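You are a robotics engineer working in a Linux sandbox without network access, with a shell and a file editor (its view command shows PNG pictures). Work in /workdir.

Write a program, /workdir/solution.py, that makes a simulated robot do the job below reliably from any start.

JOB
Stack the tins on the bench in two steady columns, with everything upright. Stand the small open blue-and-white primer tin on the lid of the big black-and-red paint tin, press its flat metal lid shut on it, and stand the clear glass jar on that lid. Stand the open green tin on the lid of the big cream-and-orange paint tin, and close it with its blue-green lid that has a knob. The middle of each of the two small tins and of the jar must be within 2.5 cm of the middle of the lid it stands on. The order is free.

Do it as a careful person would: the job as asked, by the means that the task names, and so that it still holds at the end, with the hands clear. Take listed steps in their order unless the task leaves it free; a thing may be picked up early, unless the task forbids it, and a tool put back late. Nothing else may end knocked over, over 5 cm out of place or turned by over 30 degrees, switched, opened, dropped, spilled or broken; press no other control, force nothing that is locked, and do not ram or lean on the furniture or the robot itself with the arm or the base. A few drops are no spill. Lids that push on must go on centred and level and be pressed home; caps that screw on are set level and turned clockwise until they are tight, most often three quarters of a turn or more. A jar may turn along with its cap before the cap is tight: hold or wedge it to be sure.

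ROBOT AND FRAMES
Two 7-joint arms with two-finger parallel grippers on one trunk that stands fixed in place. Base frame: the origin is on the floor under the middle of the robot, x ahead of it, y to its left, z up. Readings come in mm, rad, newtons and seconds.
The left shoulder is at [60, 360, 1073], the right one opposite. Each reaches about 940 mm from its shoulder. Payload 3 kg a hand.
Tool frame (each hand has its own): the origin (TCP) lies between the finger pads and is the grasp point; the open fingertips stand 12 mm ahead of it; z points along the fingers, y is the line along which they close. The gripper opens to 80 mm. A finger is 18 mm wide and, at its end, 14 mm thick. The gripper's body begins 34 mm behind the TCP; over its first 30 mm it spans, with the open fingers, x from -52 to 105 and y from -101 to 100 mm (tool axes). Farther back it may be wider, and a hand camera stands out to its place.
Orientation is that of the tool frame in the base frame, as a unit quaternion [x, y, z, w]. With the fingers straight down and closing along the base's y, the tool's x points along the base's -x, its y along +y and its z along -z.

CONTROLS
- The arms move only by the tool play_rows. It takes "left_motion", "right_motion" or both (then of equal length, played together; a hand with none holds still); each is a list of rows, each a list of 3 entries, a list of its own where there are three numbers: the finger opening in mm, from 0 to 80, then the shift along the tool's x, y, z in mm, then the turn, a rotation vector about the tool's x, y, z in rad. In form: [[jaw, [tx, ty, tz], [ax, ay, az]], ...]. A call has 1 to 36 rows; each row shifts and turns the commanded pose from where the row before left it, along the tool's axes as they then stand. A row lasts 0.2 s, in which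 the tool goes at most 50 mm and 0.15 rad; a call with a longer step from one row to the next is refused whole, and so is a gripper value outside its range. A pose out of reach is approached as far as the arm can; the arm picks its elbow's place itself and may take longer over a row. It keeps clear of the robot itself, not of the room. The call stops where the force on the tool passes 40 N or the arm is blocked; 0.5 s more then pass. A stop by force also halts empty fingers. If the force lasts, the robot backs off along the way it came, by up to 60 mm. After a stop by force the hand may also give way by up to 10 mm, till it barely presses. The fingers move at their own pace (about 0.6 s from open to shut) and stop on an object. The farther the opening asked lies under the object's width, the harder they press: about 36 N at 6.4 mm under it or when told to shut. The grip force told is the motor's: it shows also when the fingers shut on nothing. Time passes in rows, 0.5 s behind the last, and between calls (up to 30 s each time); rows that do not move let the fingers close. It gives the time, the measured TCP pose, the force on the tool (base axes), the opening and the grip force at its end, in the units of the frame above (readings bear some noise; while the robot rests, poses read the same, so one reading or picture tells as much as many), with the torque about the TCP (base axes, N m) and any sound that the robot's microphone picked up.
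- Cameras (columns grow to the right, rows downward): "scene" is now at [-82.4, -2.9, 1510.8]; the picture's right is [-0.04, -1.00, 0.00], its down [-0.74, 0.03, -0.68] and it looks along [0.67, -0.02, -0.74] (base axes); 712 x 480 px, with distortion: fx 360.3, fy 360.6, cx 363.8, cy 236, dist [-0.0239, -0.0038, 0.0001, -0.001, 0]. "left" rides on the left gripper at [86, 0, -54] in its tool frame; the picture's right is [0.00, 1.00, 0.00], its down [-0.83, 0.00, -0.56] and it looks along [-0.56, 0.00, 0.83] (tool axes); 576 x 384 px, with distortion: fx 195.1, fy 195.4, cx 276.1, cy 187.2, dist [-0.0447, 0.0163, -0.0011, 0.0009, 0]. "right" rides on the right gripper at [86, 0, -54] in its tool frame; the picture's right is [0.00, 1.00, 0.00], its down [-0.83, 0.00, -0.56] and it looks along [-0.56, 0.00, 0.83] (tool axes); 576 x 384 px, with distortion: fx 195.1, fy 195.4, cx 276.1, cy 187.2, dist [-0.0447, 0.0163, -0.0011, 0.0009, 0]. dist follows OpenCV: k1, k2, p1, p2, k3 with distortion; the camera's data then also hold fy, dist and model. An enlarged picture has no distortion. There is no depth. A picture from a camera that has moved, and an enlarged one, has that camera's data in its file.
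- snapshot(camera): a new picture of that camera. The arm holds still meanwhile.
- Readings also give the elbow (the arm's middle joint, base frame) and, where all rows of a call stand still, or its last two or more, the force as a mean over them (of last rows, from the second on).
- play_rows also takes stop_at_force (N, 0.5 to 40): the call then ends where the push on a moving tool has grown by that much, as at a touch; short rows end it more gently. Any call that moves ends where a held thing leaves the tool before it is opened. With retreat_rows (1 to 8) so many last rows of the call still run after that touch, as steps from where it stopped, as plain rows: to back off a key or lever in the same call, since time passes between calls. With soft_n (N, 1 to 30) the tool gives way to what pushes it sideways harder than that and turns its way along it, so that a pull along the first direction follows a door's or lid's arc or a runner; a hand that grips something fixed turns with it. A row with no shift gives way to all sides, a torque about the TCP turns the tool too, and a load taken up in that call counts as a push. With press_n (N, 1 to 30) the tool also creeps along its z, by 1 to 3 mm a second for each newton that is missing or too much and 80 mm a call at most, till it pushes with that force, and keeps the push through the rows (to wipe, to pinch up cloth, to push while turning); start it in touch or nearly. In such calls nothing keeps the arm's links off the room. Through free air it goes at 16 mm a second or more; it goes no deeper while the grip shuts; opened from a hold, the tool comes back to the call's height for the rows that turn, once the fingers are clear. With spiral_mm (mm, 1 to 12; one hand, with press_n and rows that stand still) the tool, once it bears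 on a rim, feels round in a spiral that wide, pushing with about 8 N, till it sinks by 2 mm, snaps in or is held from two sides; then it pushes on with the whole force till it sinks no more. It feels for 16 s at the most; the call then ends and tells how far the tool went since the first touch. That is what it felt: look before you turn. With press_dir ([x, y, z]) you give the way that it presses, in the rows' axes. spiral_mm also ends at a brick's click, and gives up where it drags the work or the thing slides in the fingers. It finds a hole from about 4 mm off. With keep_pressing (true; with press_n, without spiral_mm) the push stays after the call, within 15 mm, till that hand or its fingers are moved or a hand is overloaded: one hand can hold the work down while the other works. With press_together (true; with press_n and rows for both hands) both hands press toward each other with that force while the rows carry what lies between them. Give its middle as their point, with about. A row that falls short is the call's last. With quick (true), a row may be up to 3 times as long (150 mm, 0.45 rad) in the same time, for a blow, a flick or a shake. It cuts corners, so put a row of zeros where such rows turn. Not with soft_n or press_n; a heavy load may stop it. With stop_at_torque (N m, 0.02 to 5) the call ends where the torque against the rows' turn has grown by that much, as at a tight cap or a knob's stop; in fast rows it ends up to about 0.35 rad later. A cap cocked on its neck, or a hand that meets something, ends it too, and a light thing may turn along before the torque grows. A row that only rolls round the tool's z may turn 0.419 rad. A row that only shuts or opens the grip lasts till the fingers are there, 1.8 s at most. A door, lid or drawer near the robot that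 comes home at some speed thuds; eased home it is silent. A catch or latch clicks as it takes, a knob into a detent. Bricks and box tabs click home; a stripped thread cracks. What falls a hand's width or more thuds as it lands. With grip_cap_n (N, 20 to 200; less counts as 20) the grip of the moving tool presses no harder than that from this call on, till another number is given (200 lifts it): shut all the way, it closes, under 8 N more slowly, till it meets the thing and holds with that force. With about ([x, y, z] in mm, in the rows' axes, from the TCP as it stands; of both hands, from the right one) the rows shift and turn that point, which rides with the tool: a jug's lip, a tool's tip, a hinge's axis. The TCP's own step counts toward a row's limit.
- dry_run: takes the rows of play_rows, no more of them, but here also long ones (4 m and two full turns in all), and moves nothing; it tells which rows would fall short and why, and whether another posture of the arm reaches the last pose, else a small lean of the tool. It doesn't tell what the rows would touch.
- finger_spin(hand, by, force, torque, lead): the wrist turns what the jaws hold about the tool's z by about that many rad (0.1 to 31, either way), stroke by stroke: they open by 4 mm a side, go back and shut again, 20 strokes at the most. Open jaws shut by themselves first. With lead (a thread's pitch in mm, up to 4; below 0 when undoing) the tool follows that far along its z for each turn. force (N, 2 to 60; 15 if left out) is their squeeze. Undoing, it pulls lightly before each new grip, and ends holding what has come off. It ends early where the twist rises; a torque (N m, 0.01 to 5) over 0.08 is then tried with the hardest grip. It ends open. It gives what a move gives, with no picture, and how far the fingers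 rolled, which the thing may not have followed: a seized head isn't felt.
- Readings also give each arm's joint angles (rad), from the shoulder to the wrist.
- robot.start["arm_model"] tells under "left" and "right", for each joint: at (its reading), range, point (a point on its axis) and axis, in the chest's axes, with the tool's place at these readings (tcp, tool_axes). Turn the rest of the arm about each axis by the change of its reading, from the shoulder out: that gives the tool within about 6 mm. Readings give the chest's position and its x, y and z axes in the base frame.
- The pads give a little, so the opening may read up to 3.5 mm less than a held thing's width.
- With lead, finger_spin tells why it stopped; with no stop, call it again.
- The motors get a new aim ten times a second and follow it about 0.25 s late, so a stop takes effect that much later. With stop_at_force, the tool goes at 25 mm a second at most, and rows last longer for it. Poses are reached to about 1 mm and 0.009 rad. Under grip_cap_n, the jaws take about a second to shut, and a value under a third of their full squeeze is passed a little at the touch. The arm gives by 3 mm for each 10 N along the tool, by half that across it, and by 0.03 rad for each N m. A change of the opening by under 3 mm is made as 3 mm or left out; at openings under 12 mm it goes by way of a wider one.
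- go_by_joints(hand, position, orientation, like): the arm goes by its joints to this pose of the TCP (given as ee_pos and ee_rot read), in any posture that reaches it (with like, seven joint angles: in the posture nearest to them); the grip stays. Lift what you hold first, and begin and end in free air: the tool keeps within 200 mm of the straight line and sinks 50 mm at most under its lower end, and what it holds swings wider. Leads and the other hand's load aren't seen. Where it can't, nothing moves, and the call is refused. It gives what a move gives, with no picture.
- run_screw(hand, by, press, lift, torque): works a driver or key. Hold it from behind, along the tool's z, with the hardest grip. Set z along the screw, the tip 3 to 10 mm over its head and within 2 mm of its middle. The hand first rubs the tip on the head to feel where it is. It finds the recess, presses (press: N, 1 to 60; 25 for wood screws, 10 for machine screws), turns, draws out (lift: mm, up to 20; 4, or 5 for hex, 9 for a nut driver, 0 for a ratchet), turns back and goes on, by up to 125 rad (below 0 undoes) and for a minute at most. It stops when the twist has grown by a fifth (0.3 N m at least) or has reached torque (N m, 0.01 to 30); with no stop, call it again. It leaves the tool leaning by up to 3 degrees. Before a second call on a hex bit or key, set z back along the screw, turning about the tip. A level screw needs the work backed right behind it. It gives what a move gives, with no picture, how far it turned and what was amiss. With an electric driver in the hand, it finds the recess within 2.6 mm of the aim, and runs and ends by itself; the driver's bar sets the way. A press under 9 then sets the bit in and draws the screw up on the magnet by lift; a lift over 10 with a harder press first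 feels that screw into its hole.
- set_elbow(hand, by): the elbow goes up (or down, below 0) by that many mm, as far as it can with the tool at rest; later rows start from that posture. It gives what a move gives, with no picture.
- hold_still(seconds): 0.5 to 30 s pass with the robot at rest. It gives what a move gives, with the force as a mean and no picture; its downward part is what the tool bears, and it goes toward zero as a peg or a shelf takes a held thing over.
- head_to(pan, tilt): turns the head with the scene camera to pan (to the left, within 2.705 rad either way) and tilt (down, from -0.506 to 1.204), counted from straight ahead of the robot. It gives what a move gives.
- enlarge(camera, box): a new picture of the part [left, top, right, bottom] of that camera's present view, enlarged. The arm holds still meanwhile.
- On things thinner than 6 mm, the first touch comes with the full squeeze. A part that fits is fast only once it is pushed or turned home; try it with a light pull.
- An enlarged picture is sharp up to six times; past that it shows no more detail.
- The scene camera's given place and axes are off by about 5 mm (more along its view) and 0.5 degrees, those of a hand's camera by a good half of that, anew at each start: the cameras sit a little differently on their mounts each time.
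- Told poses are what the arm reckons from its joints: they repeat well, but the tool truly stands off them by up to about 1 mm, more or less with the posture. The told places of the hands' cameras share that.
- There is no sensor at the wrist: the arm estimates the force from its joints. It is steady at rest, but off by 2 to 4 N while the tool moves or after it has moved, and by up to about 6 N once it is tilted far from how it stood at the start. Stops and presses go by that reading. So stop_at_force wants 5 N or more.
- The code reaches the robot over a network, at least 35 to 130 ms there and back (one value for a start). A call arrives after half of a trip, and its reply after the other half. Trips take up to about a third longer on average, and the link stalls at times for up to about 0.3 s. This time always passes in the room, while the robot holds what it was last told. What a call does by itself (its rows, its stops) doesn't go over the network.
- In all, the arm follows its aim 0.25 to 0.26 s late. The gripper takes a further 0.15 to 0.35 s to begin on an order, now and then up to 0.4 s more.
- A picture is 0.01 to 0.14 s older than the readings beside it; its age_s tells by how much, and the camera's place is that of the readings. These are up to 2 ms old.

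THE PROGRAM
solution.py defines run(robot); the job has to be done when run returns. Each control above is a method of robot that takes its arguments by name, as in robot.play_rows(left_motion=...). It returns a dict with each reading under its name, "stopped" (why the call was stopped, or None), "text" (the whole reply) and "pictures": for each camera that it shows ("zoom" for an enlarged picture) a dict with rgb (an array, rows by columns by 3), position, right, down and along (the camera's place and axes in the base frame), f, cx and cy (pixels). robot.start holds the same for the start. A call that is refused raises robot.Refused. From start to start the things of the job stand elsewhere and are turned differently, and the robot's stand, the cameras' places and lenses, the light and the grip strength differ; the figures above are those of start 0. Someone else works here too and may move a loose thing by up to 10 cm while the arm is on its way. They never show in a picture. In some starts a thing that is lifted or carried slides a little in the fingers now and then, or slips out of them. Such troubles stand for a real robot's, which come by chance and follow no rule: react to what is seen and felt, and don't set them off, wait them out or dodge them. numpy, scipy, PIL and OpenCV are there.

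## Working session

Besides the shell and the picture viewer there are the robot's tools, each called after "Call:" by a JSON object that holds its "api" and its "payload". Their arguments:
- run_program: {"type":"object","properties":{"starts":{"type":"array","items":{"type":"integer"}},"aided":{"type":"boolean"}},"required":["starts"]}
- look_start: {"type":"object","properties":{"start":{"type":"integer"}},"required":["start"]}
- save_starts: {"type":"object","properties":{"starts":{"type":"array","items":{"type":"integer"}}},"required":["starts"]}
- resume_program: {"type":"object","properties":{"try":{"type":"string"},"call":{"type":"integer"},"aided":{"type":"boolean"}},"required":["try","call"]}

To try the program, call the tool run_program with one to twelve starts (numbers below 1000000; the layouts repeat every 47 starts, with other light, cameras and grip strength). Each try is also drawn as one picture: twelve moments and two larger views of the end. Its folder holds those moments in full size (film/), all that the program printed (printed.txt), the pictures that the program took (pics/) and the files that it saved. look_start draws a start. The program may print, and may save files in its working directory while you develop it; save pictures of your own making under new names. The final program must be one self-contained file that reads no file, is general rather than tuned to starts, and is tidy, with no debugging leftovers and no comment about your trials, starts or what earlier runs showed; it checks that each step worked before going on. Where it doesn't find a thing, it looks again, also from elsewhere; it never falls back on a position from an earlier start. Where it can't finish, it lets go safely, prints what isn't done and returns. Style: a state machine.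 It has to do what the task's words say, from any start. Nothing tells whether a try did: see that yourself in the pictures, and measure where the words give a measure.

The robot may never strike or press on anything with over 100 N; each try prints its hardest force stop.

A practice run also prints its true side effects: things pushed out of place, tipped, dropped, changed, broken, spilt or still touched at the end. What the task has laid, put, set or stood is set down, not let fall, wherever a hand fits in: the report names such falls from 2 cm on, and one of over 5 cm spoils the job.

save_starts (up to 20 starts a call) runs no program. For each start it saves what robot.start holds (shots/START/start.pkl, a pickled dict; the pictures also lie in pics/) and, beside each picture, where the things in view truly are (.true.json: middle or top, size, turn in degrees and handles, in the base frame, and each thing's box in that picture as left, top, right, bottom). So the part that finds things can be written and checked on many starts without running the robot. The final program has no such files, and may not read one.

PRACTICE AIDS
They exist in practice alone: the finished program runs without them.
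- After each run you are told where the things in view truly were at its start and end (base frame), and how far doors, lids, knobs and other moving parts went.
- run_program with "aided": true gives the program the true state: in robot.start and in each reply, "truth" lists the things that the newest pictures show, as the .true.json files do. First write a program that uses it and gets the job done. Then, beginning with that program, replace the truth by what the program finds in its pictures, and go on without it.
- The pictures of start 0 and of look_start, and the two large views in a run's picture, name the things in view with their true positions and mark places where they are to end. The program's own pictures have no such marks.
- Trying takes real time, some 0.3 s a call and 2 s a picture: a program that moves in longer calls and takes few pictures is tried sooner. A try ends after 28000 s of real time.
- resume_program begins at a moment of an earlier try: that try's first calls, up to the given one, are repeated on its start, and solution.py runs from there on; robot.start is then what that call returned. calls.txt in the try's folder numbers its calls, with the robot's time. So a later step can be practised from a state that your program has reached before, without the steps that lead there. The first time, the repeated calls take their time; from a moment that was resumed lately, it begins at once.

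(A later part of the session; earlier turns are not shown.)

```bash
cd /workdir && ls && cat build.sh && wc -l src/*.py && cat src/a_geom.py src/b_view.py
```

```text
build.sh
common.py
dev.py
dv.py
lastm.py
lib0.py
mont.py
old
pics
prog.py
runs
shots
sl.sh
solution.py
src
start0
summ.py
t14.py
t15.py
t16.py
t17.py
v
vis.py
#!/bin/bash
cd /workdir; cat src/a_*.py src/b_*.py src/c_*.py src/d_*.py > prog.py
if [ "$1" = final ]; then cp prog.py solution.py; else cat prog.py dev.py $1 > solution.py; fi
python -c "import solution"
  189 src/a_geom.py
  222 src/b_view.py
  248 src/c_arm.py
  557 src/d_job.py
 1216 total
"""Stack the tins on the bench in two columns.

Lengths are in mm, forces in N and angles in degrees; places are in the base frame.
Every thing of the job is an upright round body, placed by the middle of its foot.
"""
from collections import Counter
from enum import Enum, auto
from functools import cached_property
from itertools import product
from typing import NamedTuple

import cv2
import numpy as np
from scipy import ndimage
from scipy.optimize import least_squares
from scipy.spatial.transform import Rotation

UP = np.array([0.0, 0.0, 1.0])
BENCH_HEIGHT = 762.0


class Trouble(Exception):
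    """A step did not go as it should."""


# ---------------------------------------------------------------------------- things

class Shape(NamedTuple):
    title: str
    radius: float
    height: float
    wall: float          # height of the straight side
    rings: tuple         # (radius, height) of the circles that show from above
    glass: bool = False


BIG_LID_RINGS = ((63.0, 161.0), (23.0, 160.0), (70.0, 161.0), (74.5, 157.0))
SHAPES = {
    "black": Shape("black-and-red paint tin", 74, 161, 157, BIG_LID_RINGS),
    "cream": Shape("cream-and-orange paint tin", 74, 161, 157, BIG_LID_RINGS),
    "primer": Shape("primer tin", 53, 117, 117, ((53.3, 117.0), (45.5, 116.0))),
    "green": Shape("green tin", 53, 135, 135, ((52.7, 135.0),)),
    "flat lid": Shape("flat metal lid", 52.5, 3.5, 0, ((49.5, 3.5), (42.0, 3.0), (16.3, 2.0))),
    "knob lid": Shape("lid with the knob", 56, 44, 16, ((55.5, 16.0), (11.0, 40.0))),
    "timer": Shape("timer", 31, 58, 53, ((31.0, 53.0),)),
    "jar": Shape("glass jar", 36.8, 110, 110, ((36.7, 109.5),), glass=True),
}
SUPPORT = {"primer": "black", "flat lid": "primer", "jar": "flat lid",
           "green": "cream", "knob lid": "green"}

WALL_RADIUS = {"primer": 50.0, "green": 51.0, "jar": 35.5}   # where the fingers meet
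WALL_GRIP_DEPTH = 13.0     # of the TCP under the rim
KNOB_GRIP_HEIGHT = 40.0    # of the TCP over the knob lid's foot
PLUG_DEPTH = 14.0          # the knob lid's foot sinks so far into the green tin
LID_INSET = 23.0           # of the flat lid's middle from the bench's edge, for the pinch
PINCH_DEPTH = 14.5         # the fingertips reach so far over the flat lid
CENTRED = 17.0             # the job allows 25 mm; the rest is left for measuring errors


# -------------------------------------------------------------------------- geometry

def direction(angle):
    return np.array([np.cos(np.radians(angle)), np.sin(np.radians(angle)), 0.0])


def heading(vector):
    return float(np.degrees(np.arctan2(vector[1], vector[0])))


def flat(vector):
    return vector * [1, 1, 0]


def apart(a, b):
    """The level distance between two places."""
    return float(np.linalg.norm(flat(a - b)))


def leaning(angle, tilt):
    """Tool axes with the fingers down and their tips tilted toward the given heading."""
    turn = Rotation.from_euler("ZY", [angle, -tilt], degrees=True)
    return turn.as_matrix() @ np.diag([-1.0, 1.0, -1.0])


def level(angle, closing):
    """Tool axes with the fingers along the given heading, closing along the given line."""
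    along = direction(angle)
    return np.column_stack([np.cross(closing, along), closing, along])


def arc(radius, height, angles):
    """Points of a level circle round the z axis, and its tangents there."""
    cos, sin = np.cos(angles), np.sin(angles)
    return (np.column_stack([radius * cos, radius * sin, np.full_like(cos, height)]),
            np.column_stack([-sin, cos, np.zeros_like(cos)]))


def box_points(*spans):
    """Points that cover the surface of a box."""
    ticks = [np.linspace(low, high, 2 + int((high - low) / 22)) for low, high in spans]
    points = np.array(list(product(*ticks)))
    return points[(points[..., None] == np.array(spans)).any(axis=(1, 2))]


HAND_POINTS = np.vstack([
    box_points((-9, 9), (-36, 36), (-34, 12)),        # fingers
    box_points((-36, 36), (-101, 101), (-100, -34)),  # palm
    box_points((-52, 105), (-32, 32), (-100, -34)),   # camera and its bracket
    box_points((-50, 50), (-50, 50), (-260, -100)),   # wrist
])


class Pose(NamedTuple):
    pos: np.ndarray
    rot: np.ndarray

    def shifted(self, by):
        return Pose(self.pos + by, self.rot)

    def raised(self, by):
        return self.shifted(by * UP)

    def no_lower_than(self, height):
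        return self.raised(max(0.0, height - self.pos[2]))

    def turn_to(self, other):
        """The rotation vector, in this pose's axes, that leads to the other pose."""
        return Rotation.from_matrix(self.rot.T @ other.rot).as_rotvec()

    def toward(self, other, shares):
        turns = Rotation.from_rotvec(np.outer(shares, self.turn_to(other))).as_matrix()
        return [Pose(self.pos + share * (other.pos - self.pos), self.rot @ turn)
                for share, turn in zip(shares, turns)]

    def to_base(self, points):
        return self.pos + points @ self.rot.T

    def to_tool(self, points):
        return (points - self.pos) @ self.rot


class Edge(NamedTuple):
    """The bench's front edge: a point on it and the heading across it, onto the bench."""
    point: np.ndarray
    angle: float

    def inset(self, points):
        return (points - self.point) @ direction(self.angle)


class World:
    """What is known of the things: where those stand that are in no hand, and which lids are shut."""

    def __init__(self):
        self.feet = {}
        self.shut = set()

    def top(self, name):
        return self.feet[name] + SHAPES[name].height * UP

    def seat(self, name):
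        """Where the thing's foot is to end."""
        return self.top(SUPPORT[name]) - (PLUG_DEPTH if name == "knob lid" else 0.0) * UP

    def is_up(self, name):
        return name in self.feet and self.feet[name][2] > BENCH_HEIGHT + 1

    def is_seated(self, name):
        return (self.is_up(name) and SUPPORT[name] in self.feet
                and apart(self.feet[name], self.seat(name)) < CENTRED)

    def is_vacant(self, name, foot):
        """Could the thing stand there without reaching into another one?"""
        return not any(
            other != name and abs(place[2] - foot[2]) < 1
            and apart(place, foot) < 0.8 * (SHAPES[name].radius + SHAPES[other].radius)
            for other, place in self.feet.items())

    def clearance(self, points, skip=()):
        """The least gap between the points and the things."""
        gap = np.inf
        for name, foot in self.feet.items():
            if name not in skip:
                offset = points - foot
                beside = np.hypot(offset[:, 0], offset[:, 1]) - SHAPES[name].radius
                gap = min(gap, np.maximum(beside, offset[:, 2] - SHAPES[name].height).min())
        return gap


# -------------------------------------------------------------------------- pictures

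def structure(image, blur, pool):
    """The image's gradients as doubled-angle cosine, doubled-angle sine and energy."""
    image = cv2.GaussianBlur(image, (0, 0), blur)
    gx, gy = (cv2.Scharr(image, -1, dx, 1 - dx, scale=1 / 32) for dx in (1, 0))
    parts = [gx * gx - gy * gy, 2 * gx * gy, gx * gx + gy * gy]
    mean = np.full((1, 3), 1 / 3)
    return cv2.GaussianBlur(np.dstack([cv2.transform(part, mean) for part in parts]), (0, 0), pool)


def edge_field(image, glass, seen=None):
    """How the edge at each pixel runs, as two harmonics that hardly depend on its contrast.

    Glass shows only by thin lines, so for it plain steps in brightness are played down.
    """
    seen = np.ones(image.shape[:2], bool) if seen is None else seen
    if glass:
        plain = cv2.medianBlur(np.clip(image - 10, 0, 255).astype(np.uint8), 9) + np.float32(10)
        tensor = structure(image - plain, 0.5, 1.8)
        floor = 0.4 * np.percentile(tensor[seen, 2], 40) + 0.6 * structure(plain, 0.5, 1.8)[..., 2]
    else:
        tensor = structure(image, 0.9, 0.9)
        floor = 1.5 * np.percentile(tensor[seen, 2], 40)
    cos, sin = (seen * tensor[..., i] / (tensor[..., 2] + floor + 0.05) for i in (0, 1))
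    size = np.hypot(cos, sin) + 1e-6
    return np.dstack([cos, sin, (cos * cos - sin * sin) / size, 2 * cos * sin / size]).astype("f")


def harmonics(normal):
    """The pattern that scores 1 in an edge field on an edge with this normal (rad)."""
    return 0.5 * np.stack([wave(k * normal) for k in (2, 4) for wave in (np.cos, np.sin)], -1)


def ring_scores(field, radius):
    """How well a circle of this radius (pixels) round each pixel fits the edge field."""
    ticks = np.arange(-int(radius) - 2, int(radius) + 3)
    x, y = np.meshgrid(ticks, ticks)
    weight = np.clip(1.5 - abs(np.hypot(x, y) - radius), 0, 1)
    kernel = (weight[..., None] / weight.sum() * harmonics(np.arctan2(y, x))).astype("f")
    return sum(cv2.filter2D(field[..., i], -1, kernel[..., i], borderType=cv2.BORDER_CONSTANT)
               for i in range(4))


def square_grid(middle, span, step):
    ticks = np.arange(-span, span + step / 2, step)
    x, y = np.meshgrid(ticks, ticks)
    return middle + np.dstack([x, y, np.zeros_like(x)])


def peaks(scores, grid, count, window):
    """The grid's places with the highest local maxima of the scores."""
    tops = (scores == ndimage.maximum_filter(scores, window)) & (scores > 0.03)
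    return grid[tops][np.argsort(-scores[tops])[:count]]


def outline(shape, foot, eye):
    """The lines of a thing as seen from the eye: points (from its foot), tangents and weights."""
    full_turn = np.linspace(0, 2 * np.pi, 120, endpoint=False)
    parts = [(*arc(*ring, full_turn), 1 / len(shape.rings)) for ring in shape.rings]
    if shape.wall and apart(eye, foot) > 1.15 * shape.radius:
        facing, half = np.radians(heading(eye - foot)), np.arccos(shape.radius / apart(eye, foot))
        flanks = np.vstack([arc(shape.radius, share * shape.wall, facing + half * np.array([-1, 1]))[0]
                            for share in np.linspace(0.1, 0.9, 25)])
        parts.append((flanks, np.tile(UP, (50, 1)), 0.3 * half * min(1, shape.wall / 100)))
        if not shape.glass:
            parts.append((*arc(shape.radius, 0.5, facing + np.linspace(-half, half, 50)), 0.25 * half))
    weights = np.concatenate([np.full(len(part[0]), part[2] / len(part[0])) for part in parts])
    return (np.vstack([part[0] for part in parts]), np.vstack([part[1] for part in parts]),
            weights / weights.sum())


def remount(eye, axes, offset):
    """A camera's place and axes after a shift and a small turn (six numbers, in its own axes)."""
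    return eye + offset[:3] @ axes, Rotation.from_rotvec(offset[3:]).as_matrix().T @ axes


class View:
    """One picture, with the geometry of its camera and the bodies that may hide things in it."""

    def __init__(self, camera, picture, offset, bodies):
        self.camera, self.rgb, self.bodies = camera, picture["rgb"], bodies
        self.told = (np.array(picture["position"], float),
                     np.array([picture[axis] for axis in ("right", "down", "along")], float))
        self.eye, self.axes = remount(*self.told, offset)
        self.size = np.array(self.rgb.shape[1::-1])
        self.focal = np.array([picture["f"], picture.get("fy", picture["f"])])
        self.centre = np.array([picture["cx"], picture["cy"]])
        self.distortion = picture.get("dist", np.zeros(5))
        self.fields = {}

    @cached_property
    def tone(self):
        return np.sqrt(self.rgb.astype("f") + 10) * 16

    def project(self, points):
        local = (points - self.eye) @ self.axes.T
        x, y = (np.clip(local[..., i] / np.maximum(local[..., 2], 1e-3), -2.2, 2.2) for i in (0, 1))
        k1, k2, p1, p2, k3 = self.distortion
        r2 = np.minimum(x * x + y * y, 3.6)
        gain = 1 + r2 * (k1 + r2 * (k2 + r2 * k3)) + 2 * (p1 * y + p2 * x)
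        return np.stack([x * gain + p2 * r2, y * gain + p1 * r2], -1) * self.focal + self.centre

    def covers(self, pixels):
        return ((pixels > 1) & (pixels < self.size - 2)).all(-1)

    def pitch(self, point):
        """The size of a pixel at that point."""
        return max((point - self.eye) @ self.axes[2], 20) / self.focal[0]

    def shows(self, points, owner=None):
        """Which of the points are in the picture and behind no body other than their owner."""
        shown = self.covers(self.project(points))
        rays = points - self.eye
        length = (flat(rays) ** 2).sum(-1) + 1e-9
        for name, foot in self.bodies.items():
            if name != owner:
                shape, offset = SHAPES[name], flat(foot - self.eye)
                nearest = rays @ offset / length
                half = np.sqrt(np.maximum(nearest ** 2 - (offset @ offset - shape.radius ** 2) / length, 0))
                shares = np.clip([nearest - half, nearest + half], 0, 0.97)
                heights = self.eye[2] - foot[2] + shares * rays[..., 2]
                shown &= ~((shares[1] > shares[0]) & (heights.max(0) > 0) & (heights.min(0) < shape.wall))
        return shown

    def line_fit(self, points, tangents, glass=False):
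        """How well the picture's edges follow the tangents at the points: 0 by chance, 1 at best."""
        if glass not in self.fields:
            self.fields[glass] = edge_field(self.tone, glass)
        pixels = self.project(points)
        along = self.project(points + tangents) - pixels
        found = cv2.remap(self.fields[glass], pixels.astype("f"), None, cv2.INTER_LINEAR)
        return (found * harmonics(np.arctan2(along[..., 0], -along[..., 1]))).sum(-1)

    def ring_fit(self, shape, grid):
        """How well the shape's circles fit with its foot at each place of a level grid."""
        step = grid[0, 1, 0] - grid[0, 0, 0]
        blur = 0.4 * step / self.pitch(grid.mean((0, 1)) + shape.height * UP)
        tone = cv2.GaussianBlur(self.tone, (0, 0), blur) if blur > 0.5 else self.tone
        scores, plane, field = np.zeros(grid.shape[:2], "f"), -np.inf, None
        for radius, height in shape.rings:
            if abs(height - plane) > step:
                pixels, plane = self.project(grid + height * UP).astype("f"), height
                seen = self.covers(pixels)
                if not seen.any():
                    break
                plan = cv2.remap(tone, pixels, None, cv2.INTER_LINEAR, borderMode=cv2.BORDER_REPLICATE)
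                field = edge_field(plan, shape.glass, seen)
            scores += ring_scores(field, radius / step)
        return scores / len(shape.rings)

    def fit(self, name, foot, span, least_shown=0.7):
        """Shift the thing's outline to where it fits best; gives the score and the foot."""
        shape = SHAPES[name]
        points, tangents, weights = outline(shape, foot, self.eye)
        weights = weights * self.shows(foot + points, name)
        weights /= max(weights.sum(), least_shown)
        for reach in (span, 0.3 * span):
            feet = square_grid(foot, reach, reach / 4).reshape(-1, 3)
            scores = self.line_fit(feet[:, None] + points, tangents, shape.glass) @ weights
            foot = feet[scores.argmax()]
        return float(scores.max()), foot

    def find(self, name, near, span):
        """The places within the span that look like the thing, as (score, foot), best first."""
        shape = SHAPES[name]
        step = float(np.clip(self.pitch(near + shape.height * UP), 0.7, 3.0))
        grid = square_grid(near, span + shape.radius, step)
        scores = self.ring_fit(shape, grid) * (np.linalg.norm(grid - near, axis=-1) < span)
        fits = [self.fit(name, foot, 2.2 * step) for foot in peaks(scores, grid, 4, int(10 / step))]
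        return sorted(fits, key=lambda fit: -fit[0])

    def label(self, name, foot):
        """The red, green and blue of the thing's near side, unrolled; rows run upward."""
        shape = SHAPES[name]
        angles = np.radians(heading(self.eye - foot)) + np.linspace(-1.25, 1.25, 60)
        side = np.array([arc(shape.radius, share * shape.wall, angles)[0]
                         for share in np.linspace(0.04, 0.94, 40)])
        colours = cv2.remap(self.rgb, self.project(foot + side).astype("f"), None, cv2.INTER_LINEAR)
        return np.moveaxis(colours + 4.0, -1, 0)


def red_band(label):
    """How much redder a label is at its top than near its foot."""
    redness = label[0] / label[1]
    return np.percentile(redness[33:39].mean(0), 92) / np.percentile(redness[3:12].mean(0), 92)


def greenness(label):
    return np.median((label[1] / np.sqrt(label[0] * label[2]))[15:])


LOOKALIKES = (("black", "cream", red_band), ("green", "primer", greenness))


def likely_places(views, name, grid):
    """The few places of the grid where the views together best suggest the thing."""
    slack = int(round(16 / (grid[0, 1, 0] - grid[0, 0, 0]))) | 1
    total = sum(ndimage.maximum_filter(np.maximum(view.ring_fit(SHAPES[name], grid), 0), slack) ** 2
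                for view in views)
    return peaks(cv2.GaussianBlur(np.sqrt(total), (0, 0), slack / 3), grid, 10, 3 * slack)


def find_edge(view, lid):
    """The bench's front edge: the first long straight line on the robot's side of the flat lid."""
    def line_scores(angle, offsets):
        along = direction(angle + 90)
        points = (lid - offsets[:, None, None] * direction(angle)
                  + np.linspace(-220, 220, 110)[:, None] * along)
        covered = view.covers(view.project(points)).sum(1)
        return view.line_fit(points, along).sum(1) / np.maximum(covered, 60)

    angles, offsets = np.arange(-70, 70, 0.5), np.arange(4.0, 220.0)
    scores = np.array([line_scores(angle, offsets) for angle in angles])
    strong = np.flatnonzero(scores.max(0) > max(0.5, 0.8 * scores.max()))
    if not len(strong):
        return None
    scores[:, strong[0] + 4:] = 0
    row, column = np.unravel_index(scores.argmax(), scores.shape)
    return Edge(lid - offsets[column] * direction(angles[row]), angles[row])
```

```bash
cd /workdir && cat src/c_arm.py
```

```text
# ------------------------------------------------------------------------- the robot

class Link:
    """Calls the robot and keeps its latest readings and what it has heard."""

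    def __init__(self, robot):
        self.robot = robot
        self.readings = dict(robot.start)
        self.snaps = 0

    def call(self, control, **arguments):
        try:
            reply = getattr(self.robot, control)(**arguments)
        except self.robot.Refused as refusal:
            raise Trouble(f"{control} was refused: {refusal}") from refusal
        self.readings.update(reply)
        self.snaps += any(line.startswith("heard") and "snap" in line
                          for line in reply["text"].splitlines())
        return reply


class Load(NamedTuple):
    name: str
    foot: np.ndarray     # in the tool's axes
    taken_at: Pose


class Arm:
    MOST_ROWS = 36
    EMPTY_WIDTH = 1.0

    def __init__(self, link, side):
        self.link, self.side = link, side
        self.outward = 1 if side == "left" else -1
        start = link.readings
        self.shoulder = np.add(start["arm_model"][side]["point"][0], start["chest position"])
        self.home_posture = list(start[f"{side}_joint angles"])
        aside = 30 * self.outward
        self.rest = Pose(self.shoulder + 350 * direction(aside) + 180 * UP, leaning(aside, 0))
        self.jaw = 80.0
        self.is_level = False
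        self.load = None

    @property
    def pose(self):
        readings = self.link.readings
        return Pose(np.array(readings[f"{self.side}_ee_pos"], float),
                    Rotation.from_quat(readings[f"{self.side}_ee_rot"]).as_matrix())

    @property
    def width(self):
        return self.link.readings[f"{self.side}_width"]

    def bearing(self, point):
        return heading(point - self.shoulder)

    def strain(self, pose):
        """A cost that grows as the wrist gets too far from the shoulder or too near to it."""
        reach = pose.to_tool(self.shoulder) + [0, 0, 207]
        stretch = np.hypot(np.hypot(reach[0], reach[1]) - 88, reach[2])
        return (max(0.0, stretch - 640, 300 - stretch) / 14) ** 2

    def points(self, pose):
        """Points that cover the hand, and the foot of what it holds, at that pose."""
        points = pose.to_base(HAND_POINTS)
        if self.load is None:
            return points
        rim = arc(SHAPES[self.load.name].radius, 0, np.linspace(0, 2 * np.pi, 16))[0]
        return np.vstack([points, pose.to_base(self.load.foot) + rim])

    def rows(self, poses):
        """The rows that lead from the present pose through the given ones."""
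        poses = [self.pose, *poses]
        return [[self.jaw, here.to_tool(there.pos).tolist(), here.turn_to(there).tolist()]
                for here, there in zip(poses, poses[1:])]

    def reaches(self, *poses):
        reply = self.link.call("dry_run", **{f"{self.side}_motion": self.rows(poses)})
        return "fall short" not in reply["text"]

    def play(self, poses, **options):
        """Go through the poses, a row for each; gives the reason if the robot stopped early."""
        reply = self.link.call("play_rows", **{f"{self.side}_motion": self.rows(poses)}, **options)
        if self.load and (self.width < self.EMPTY_WIDTH or "left the tool" in str(reply["stopped"])):
            title, self.load = SHAPES[self.load.name].title, None
            raise Trouble(f"the {title} left the fingers")
        return reply["stopped"]

    def move(self, *goals):
        """Go straight from goal to goal through free air, starting and stopping gently."""
        stride, swing = (13.0, 0.06) if self.load else (28.0, 0.09)
        for goal in goals:
            start = self.pose
            length = max(np.linalg.norm(goal.pos - start.pos) / stride,
                         np.linalg.norm(start.turn_to(goal)) / swing)
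            legs = int(length / (self.MOST_ROWS - 3)) + 1
            times = np.linspace(0, 1, int(length / legs) + 3)[1:]
            for stop in start.toward(goal, np.arange(1, legs + 1) / legs):
                stopped = self.play(self.pose.toward(stop, times * times * (3 - 2 * times)))
                if stopped:
                    raise Trouble(f"the {self.side} arm stopped: {stopped}")

    def feel(self, goal, force=9.0, stride=5.0):
        """Go slowly toward the goal; tells whether a touch ended the move."""
        start = self.pose
        count = max(np.linalg.norm(goal.pos - start.pos) / stride,
                    np.linalg.norm(start.turn_to(goal)) / 0.1)
        shares = np.linspace(0, 1, min(int(count) + 1, self.MOST_ROWS) + 1)[1:]
        return bool(self.play(start.toward(goal, shares), stop_at_force=force))

    def creep(self, goal):
        """Go slowly to a goal where nothing should be in the way."""
        if self.feel(goal):
            raise Trouble(f"the {self.side} hand met something")

    def press(self, force, poses, **options):
        """Push down with that force while going through the poses."""
        self.play(poses, press_n=force, press_dir=(-UP @ self.pose.rot).tolist(), **options)

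    def set_jaw(self, width):
        self.jaw = float(width)
        self.play([self.pose] * 3)

    def swing_to(self, goal, posture):
        """Go by the joints, into the posture nearest to the given one."""
        reply = self.link.call("go_by_joints", hand=self.side, position=goal.pos.tolist(),
                               orientation=Rotation.from_matrix(goal.rot).as_quat().tolist(),
                               like=list(posture))
        if reply["stopped"]:
            raise Trouble(f"the {self.side} arm stopped: {reply['stopped']}")


class Sighting(NamedTuple):
    name: str
    view: View
    point: np.ndarray    # the middle of the thing's first ring


class Eyes:
    """Takes pictures and enters what they show in the world."""

    def __init__(self, link, arms, world):
        self.link, self.arms, self.world = link, arms, world
        pictures = link.readings["pictures"]
        self.offsets = {camera: np.zeros(6) for camera in pictures}
        self.latest = {}
        self.sightings = []
        self.first_views = [self.keep(camera, picture) for camera, picture in pictures.items()]

    def carrier(self, camera):
        return self.arms[camera].pose if camera in self.arms else Pose(np.zeros(3), np.eye(3))

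    def view(self, camera, picture):
        held = {arm.load.name: arm.pose.to_base(arm.load.foot) for arm in self.arms.values() if arm.load}
        return View(camera, picture, self.offsets[camera], {**self.world.feet, **held})

    def keep(self, camera, picture):
        view = self.view(camera, picture)
        self.latest[camera] = view, self.carrier(camera)
        return view

    def whole(self, camera):
        return self.keep(camera, self.link.call("snapshot", camera=camera)["pictures"][camera])

    def enlarged(self, camera, foot, radius, height):
        """A view that is filled by an upright cylinder."""
        rims = [arc(radius, z, np.linspace(0, 2 * np.pi, 24))[0] for z in (0, height)]
        view, then = self.latest[camera]
        pixels = view.project(then.to_base(self.carrier(camera).to_tool(foot + np.vstack(rims))))
        low, high = np.clip([pixels.min(0), pixels.max(0)], 0, view.size)
        size = view.size * max(((high - low) / view.size).max(), 0.2)
        if size[0] > 0.9 * view.size[0]:
            return self.whole(camera)
        corner = np.clip((low + high - size) / 2, 0, view.size - size)
        box = [int(value) for value in (*corner, *(corner + size))]
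        return self.view(camera, self.link.call("enlarge", camera=camera, box=box)["pictures"]["zoom"])

    def match(self, view, name, near, span):
        """Where the view shows the thing within the span, if it does."""
        shape = SHAPES[name]
        for score, foot in view.find(name, near, span):
            if score > (0.37 if shape.glass else 0.5) and self.world.is_vacant(name, foot):
                self.sightings.append(Sighting(name, view, foot + shape.rings[0][1] * UP))
                return foot
        return None

    def sight(self, camera, name, near, span):
        """Look closely for the thing near a place; tells whether it is there."""
        shape = SHAPES[name]
        foot = self.match(self.enlarged(camera, near, shape.radius + span, shape.height), name, near, span)
        if foot is not None:
            self.world.feet[name] = foot
        return foot is not None

    def glance(self, camera):
        """Follow up the things on the bench that are in the camera's view."""
        view = self.whole(camera)
        for name, old in list(self.world.feet.items()):
            top = self.world.top(name)
            steep = view.eye[2] - top[2] > 0.35 * apart(view.eye, top)
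            if steep and not self.world.is_up(name) and view.shows(top[None], name)[0]:
                foot = self.match(view, name, old, 30)
                if foot is None and not SHAPES[name].glass:
                    foot = self.match(view, name, old, 125)
                if foot is not None and apart(foot, old) > 8:
                    self.world.feet[name] = foot
        return view

    def sort_lookalikes(self):
        """Tell the tins of like shape apart by their colours, and swap those that are mixed up."""
        feet = self.world.feet
        for first, second, trait in LOOKALIKES:
            views = {seen.name: seen.view for seen in self.sightings}
            if all(name in feet and name in views and not self.world.is_up(name) for name in (first, second)):
                one, other = (trait(views[name].label(name, feet[name])) for name in (first, second))
                if one < other:
                    feet[first], feet[second] = feet[second], feet[first]
                    self.sightings = [seen for seen in self.sightings if seen.name not in (first, second)]
                    for name, view in ((first, views[second]), (second, views[first])):
                        self.sight(view.camera, name, feet[name], 40)

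    def calibrate(self):
        """Work out how the cameras sit on their mounts, such that all sightings agree."""
        cameras, names = list(self.offsets), sorted({seen.name for seen in self.sightings})

        def unpack(values):
            offsets, places = np.split(values, [6 * len(cameras)])
            return (dict(zip(cameras, offsets.reshape(-1, 6) * spreads)),
                    dict(zip(names, places.reshape(-1, 2))))

        def misfit(values):
            offsets, places = unpack(values)
            errors = [values[:6 * len(cameras)]]
            for name, view, point in self.sightings:
                eye, axes = remount(*view.told, offsets[view.camera])
                ray = view.axes @ (point - view.eye) @ axes
                doubt = 0.3 + (0.4 * view.pitch(point) + 0.2) * (ray @ ray) / ray[2] ** 2
                error = ((eye + ray * (point[2] - eye[2]) / ray[2])[:2] - places[name]) / doubt
                errors.append(error / (1 + error @ error / 4) ** 0.35)
            return np.concatenate(errors)

        spreads = np.outer([1 if camera in self.arms else 2 for camera in cameras], [2.5] * 3 + [0.004] * 3)
        guess = np.concatenate([np.zeros(spreads.size), *(self.world.feet[name][:2] for name in names)])
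        self.offsets, places = unpack(least_squares(misfit, guess, max_nfev=30).x)
        for name, place in places.items():
            self.world.feet[name] = np.append(place, self.world.feet[name][2])
```

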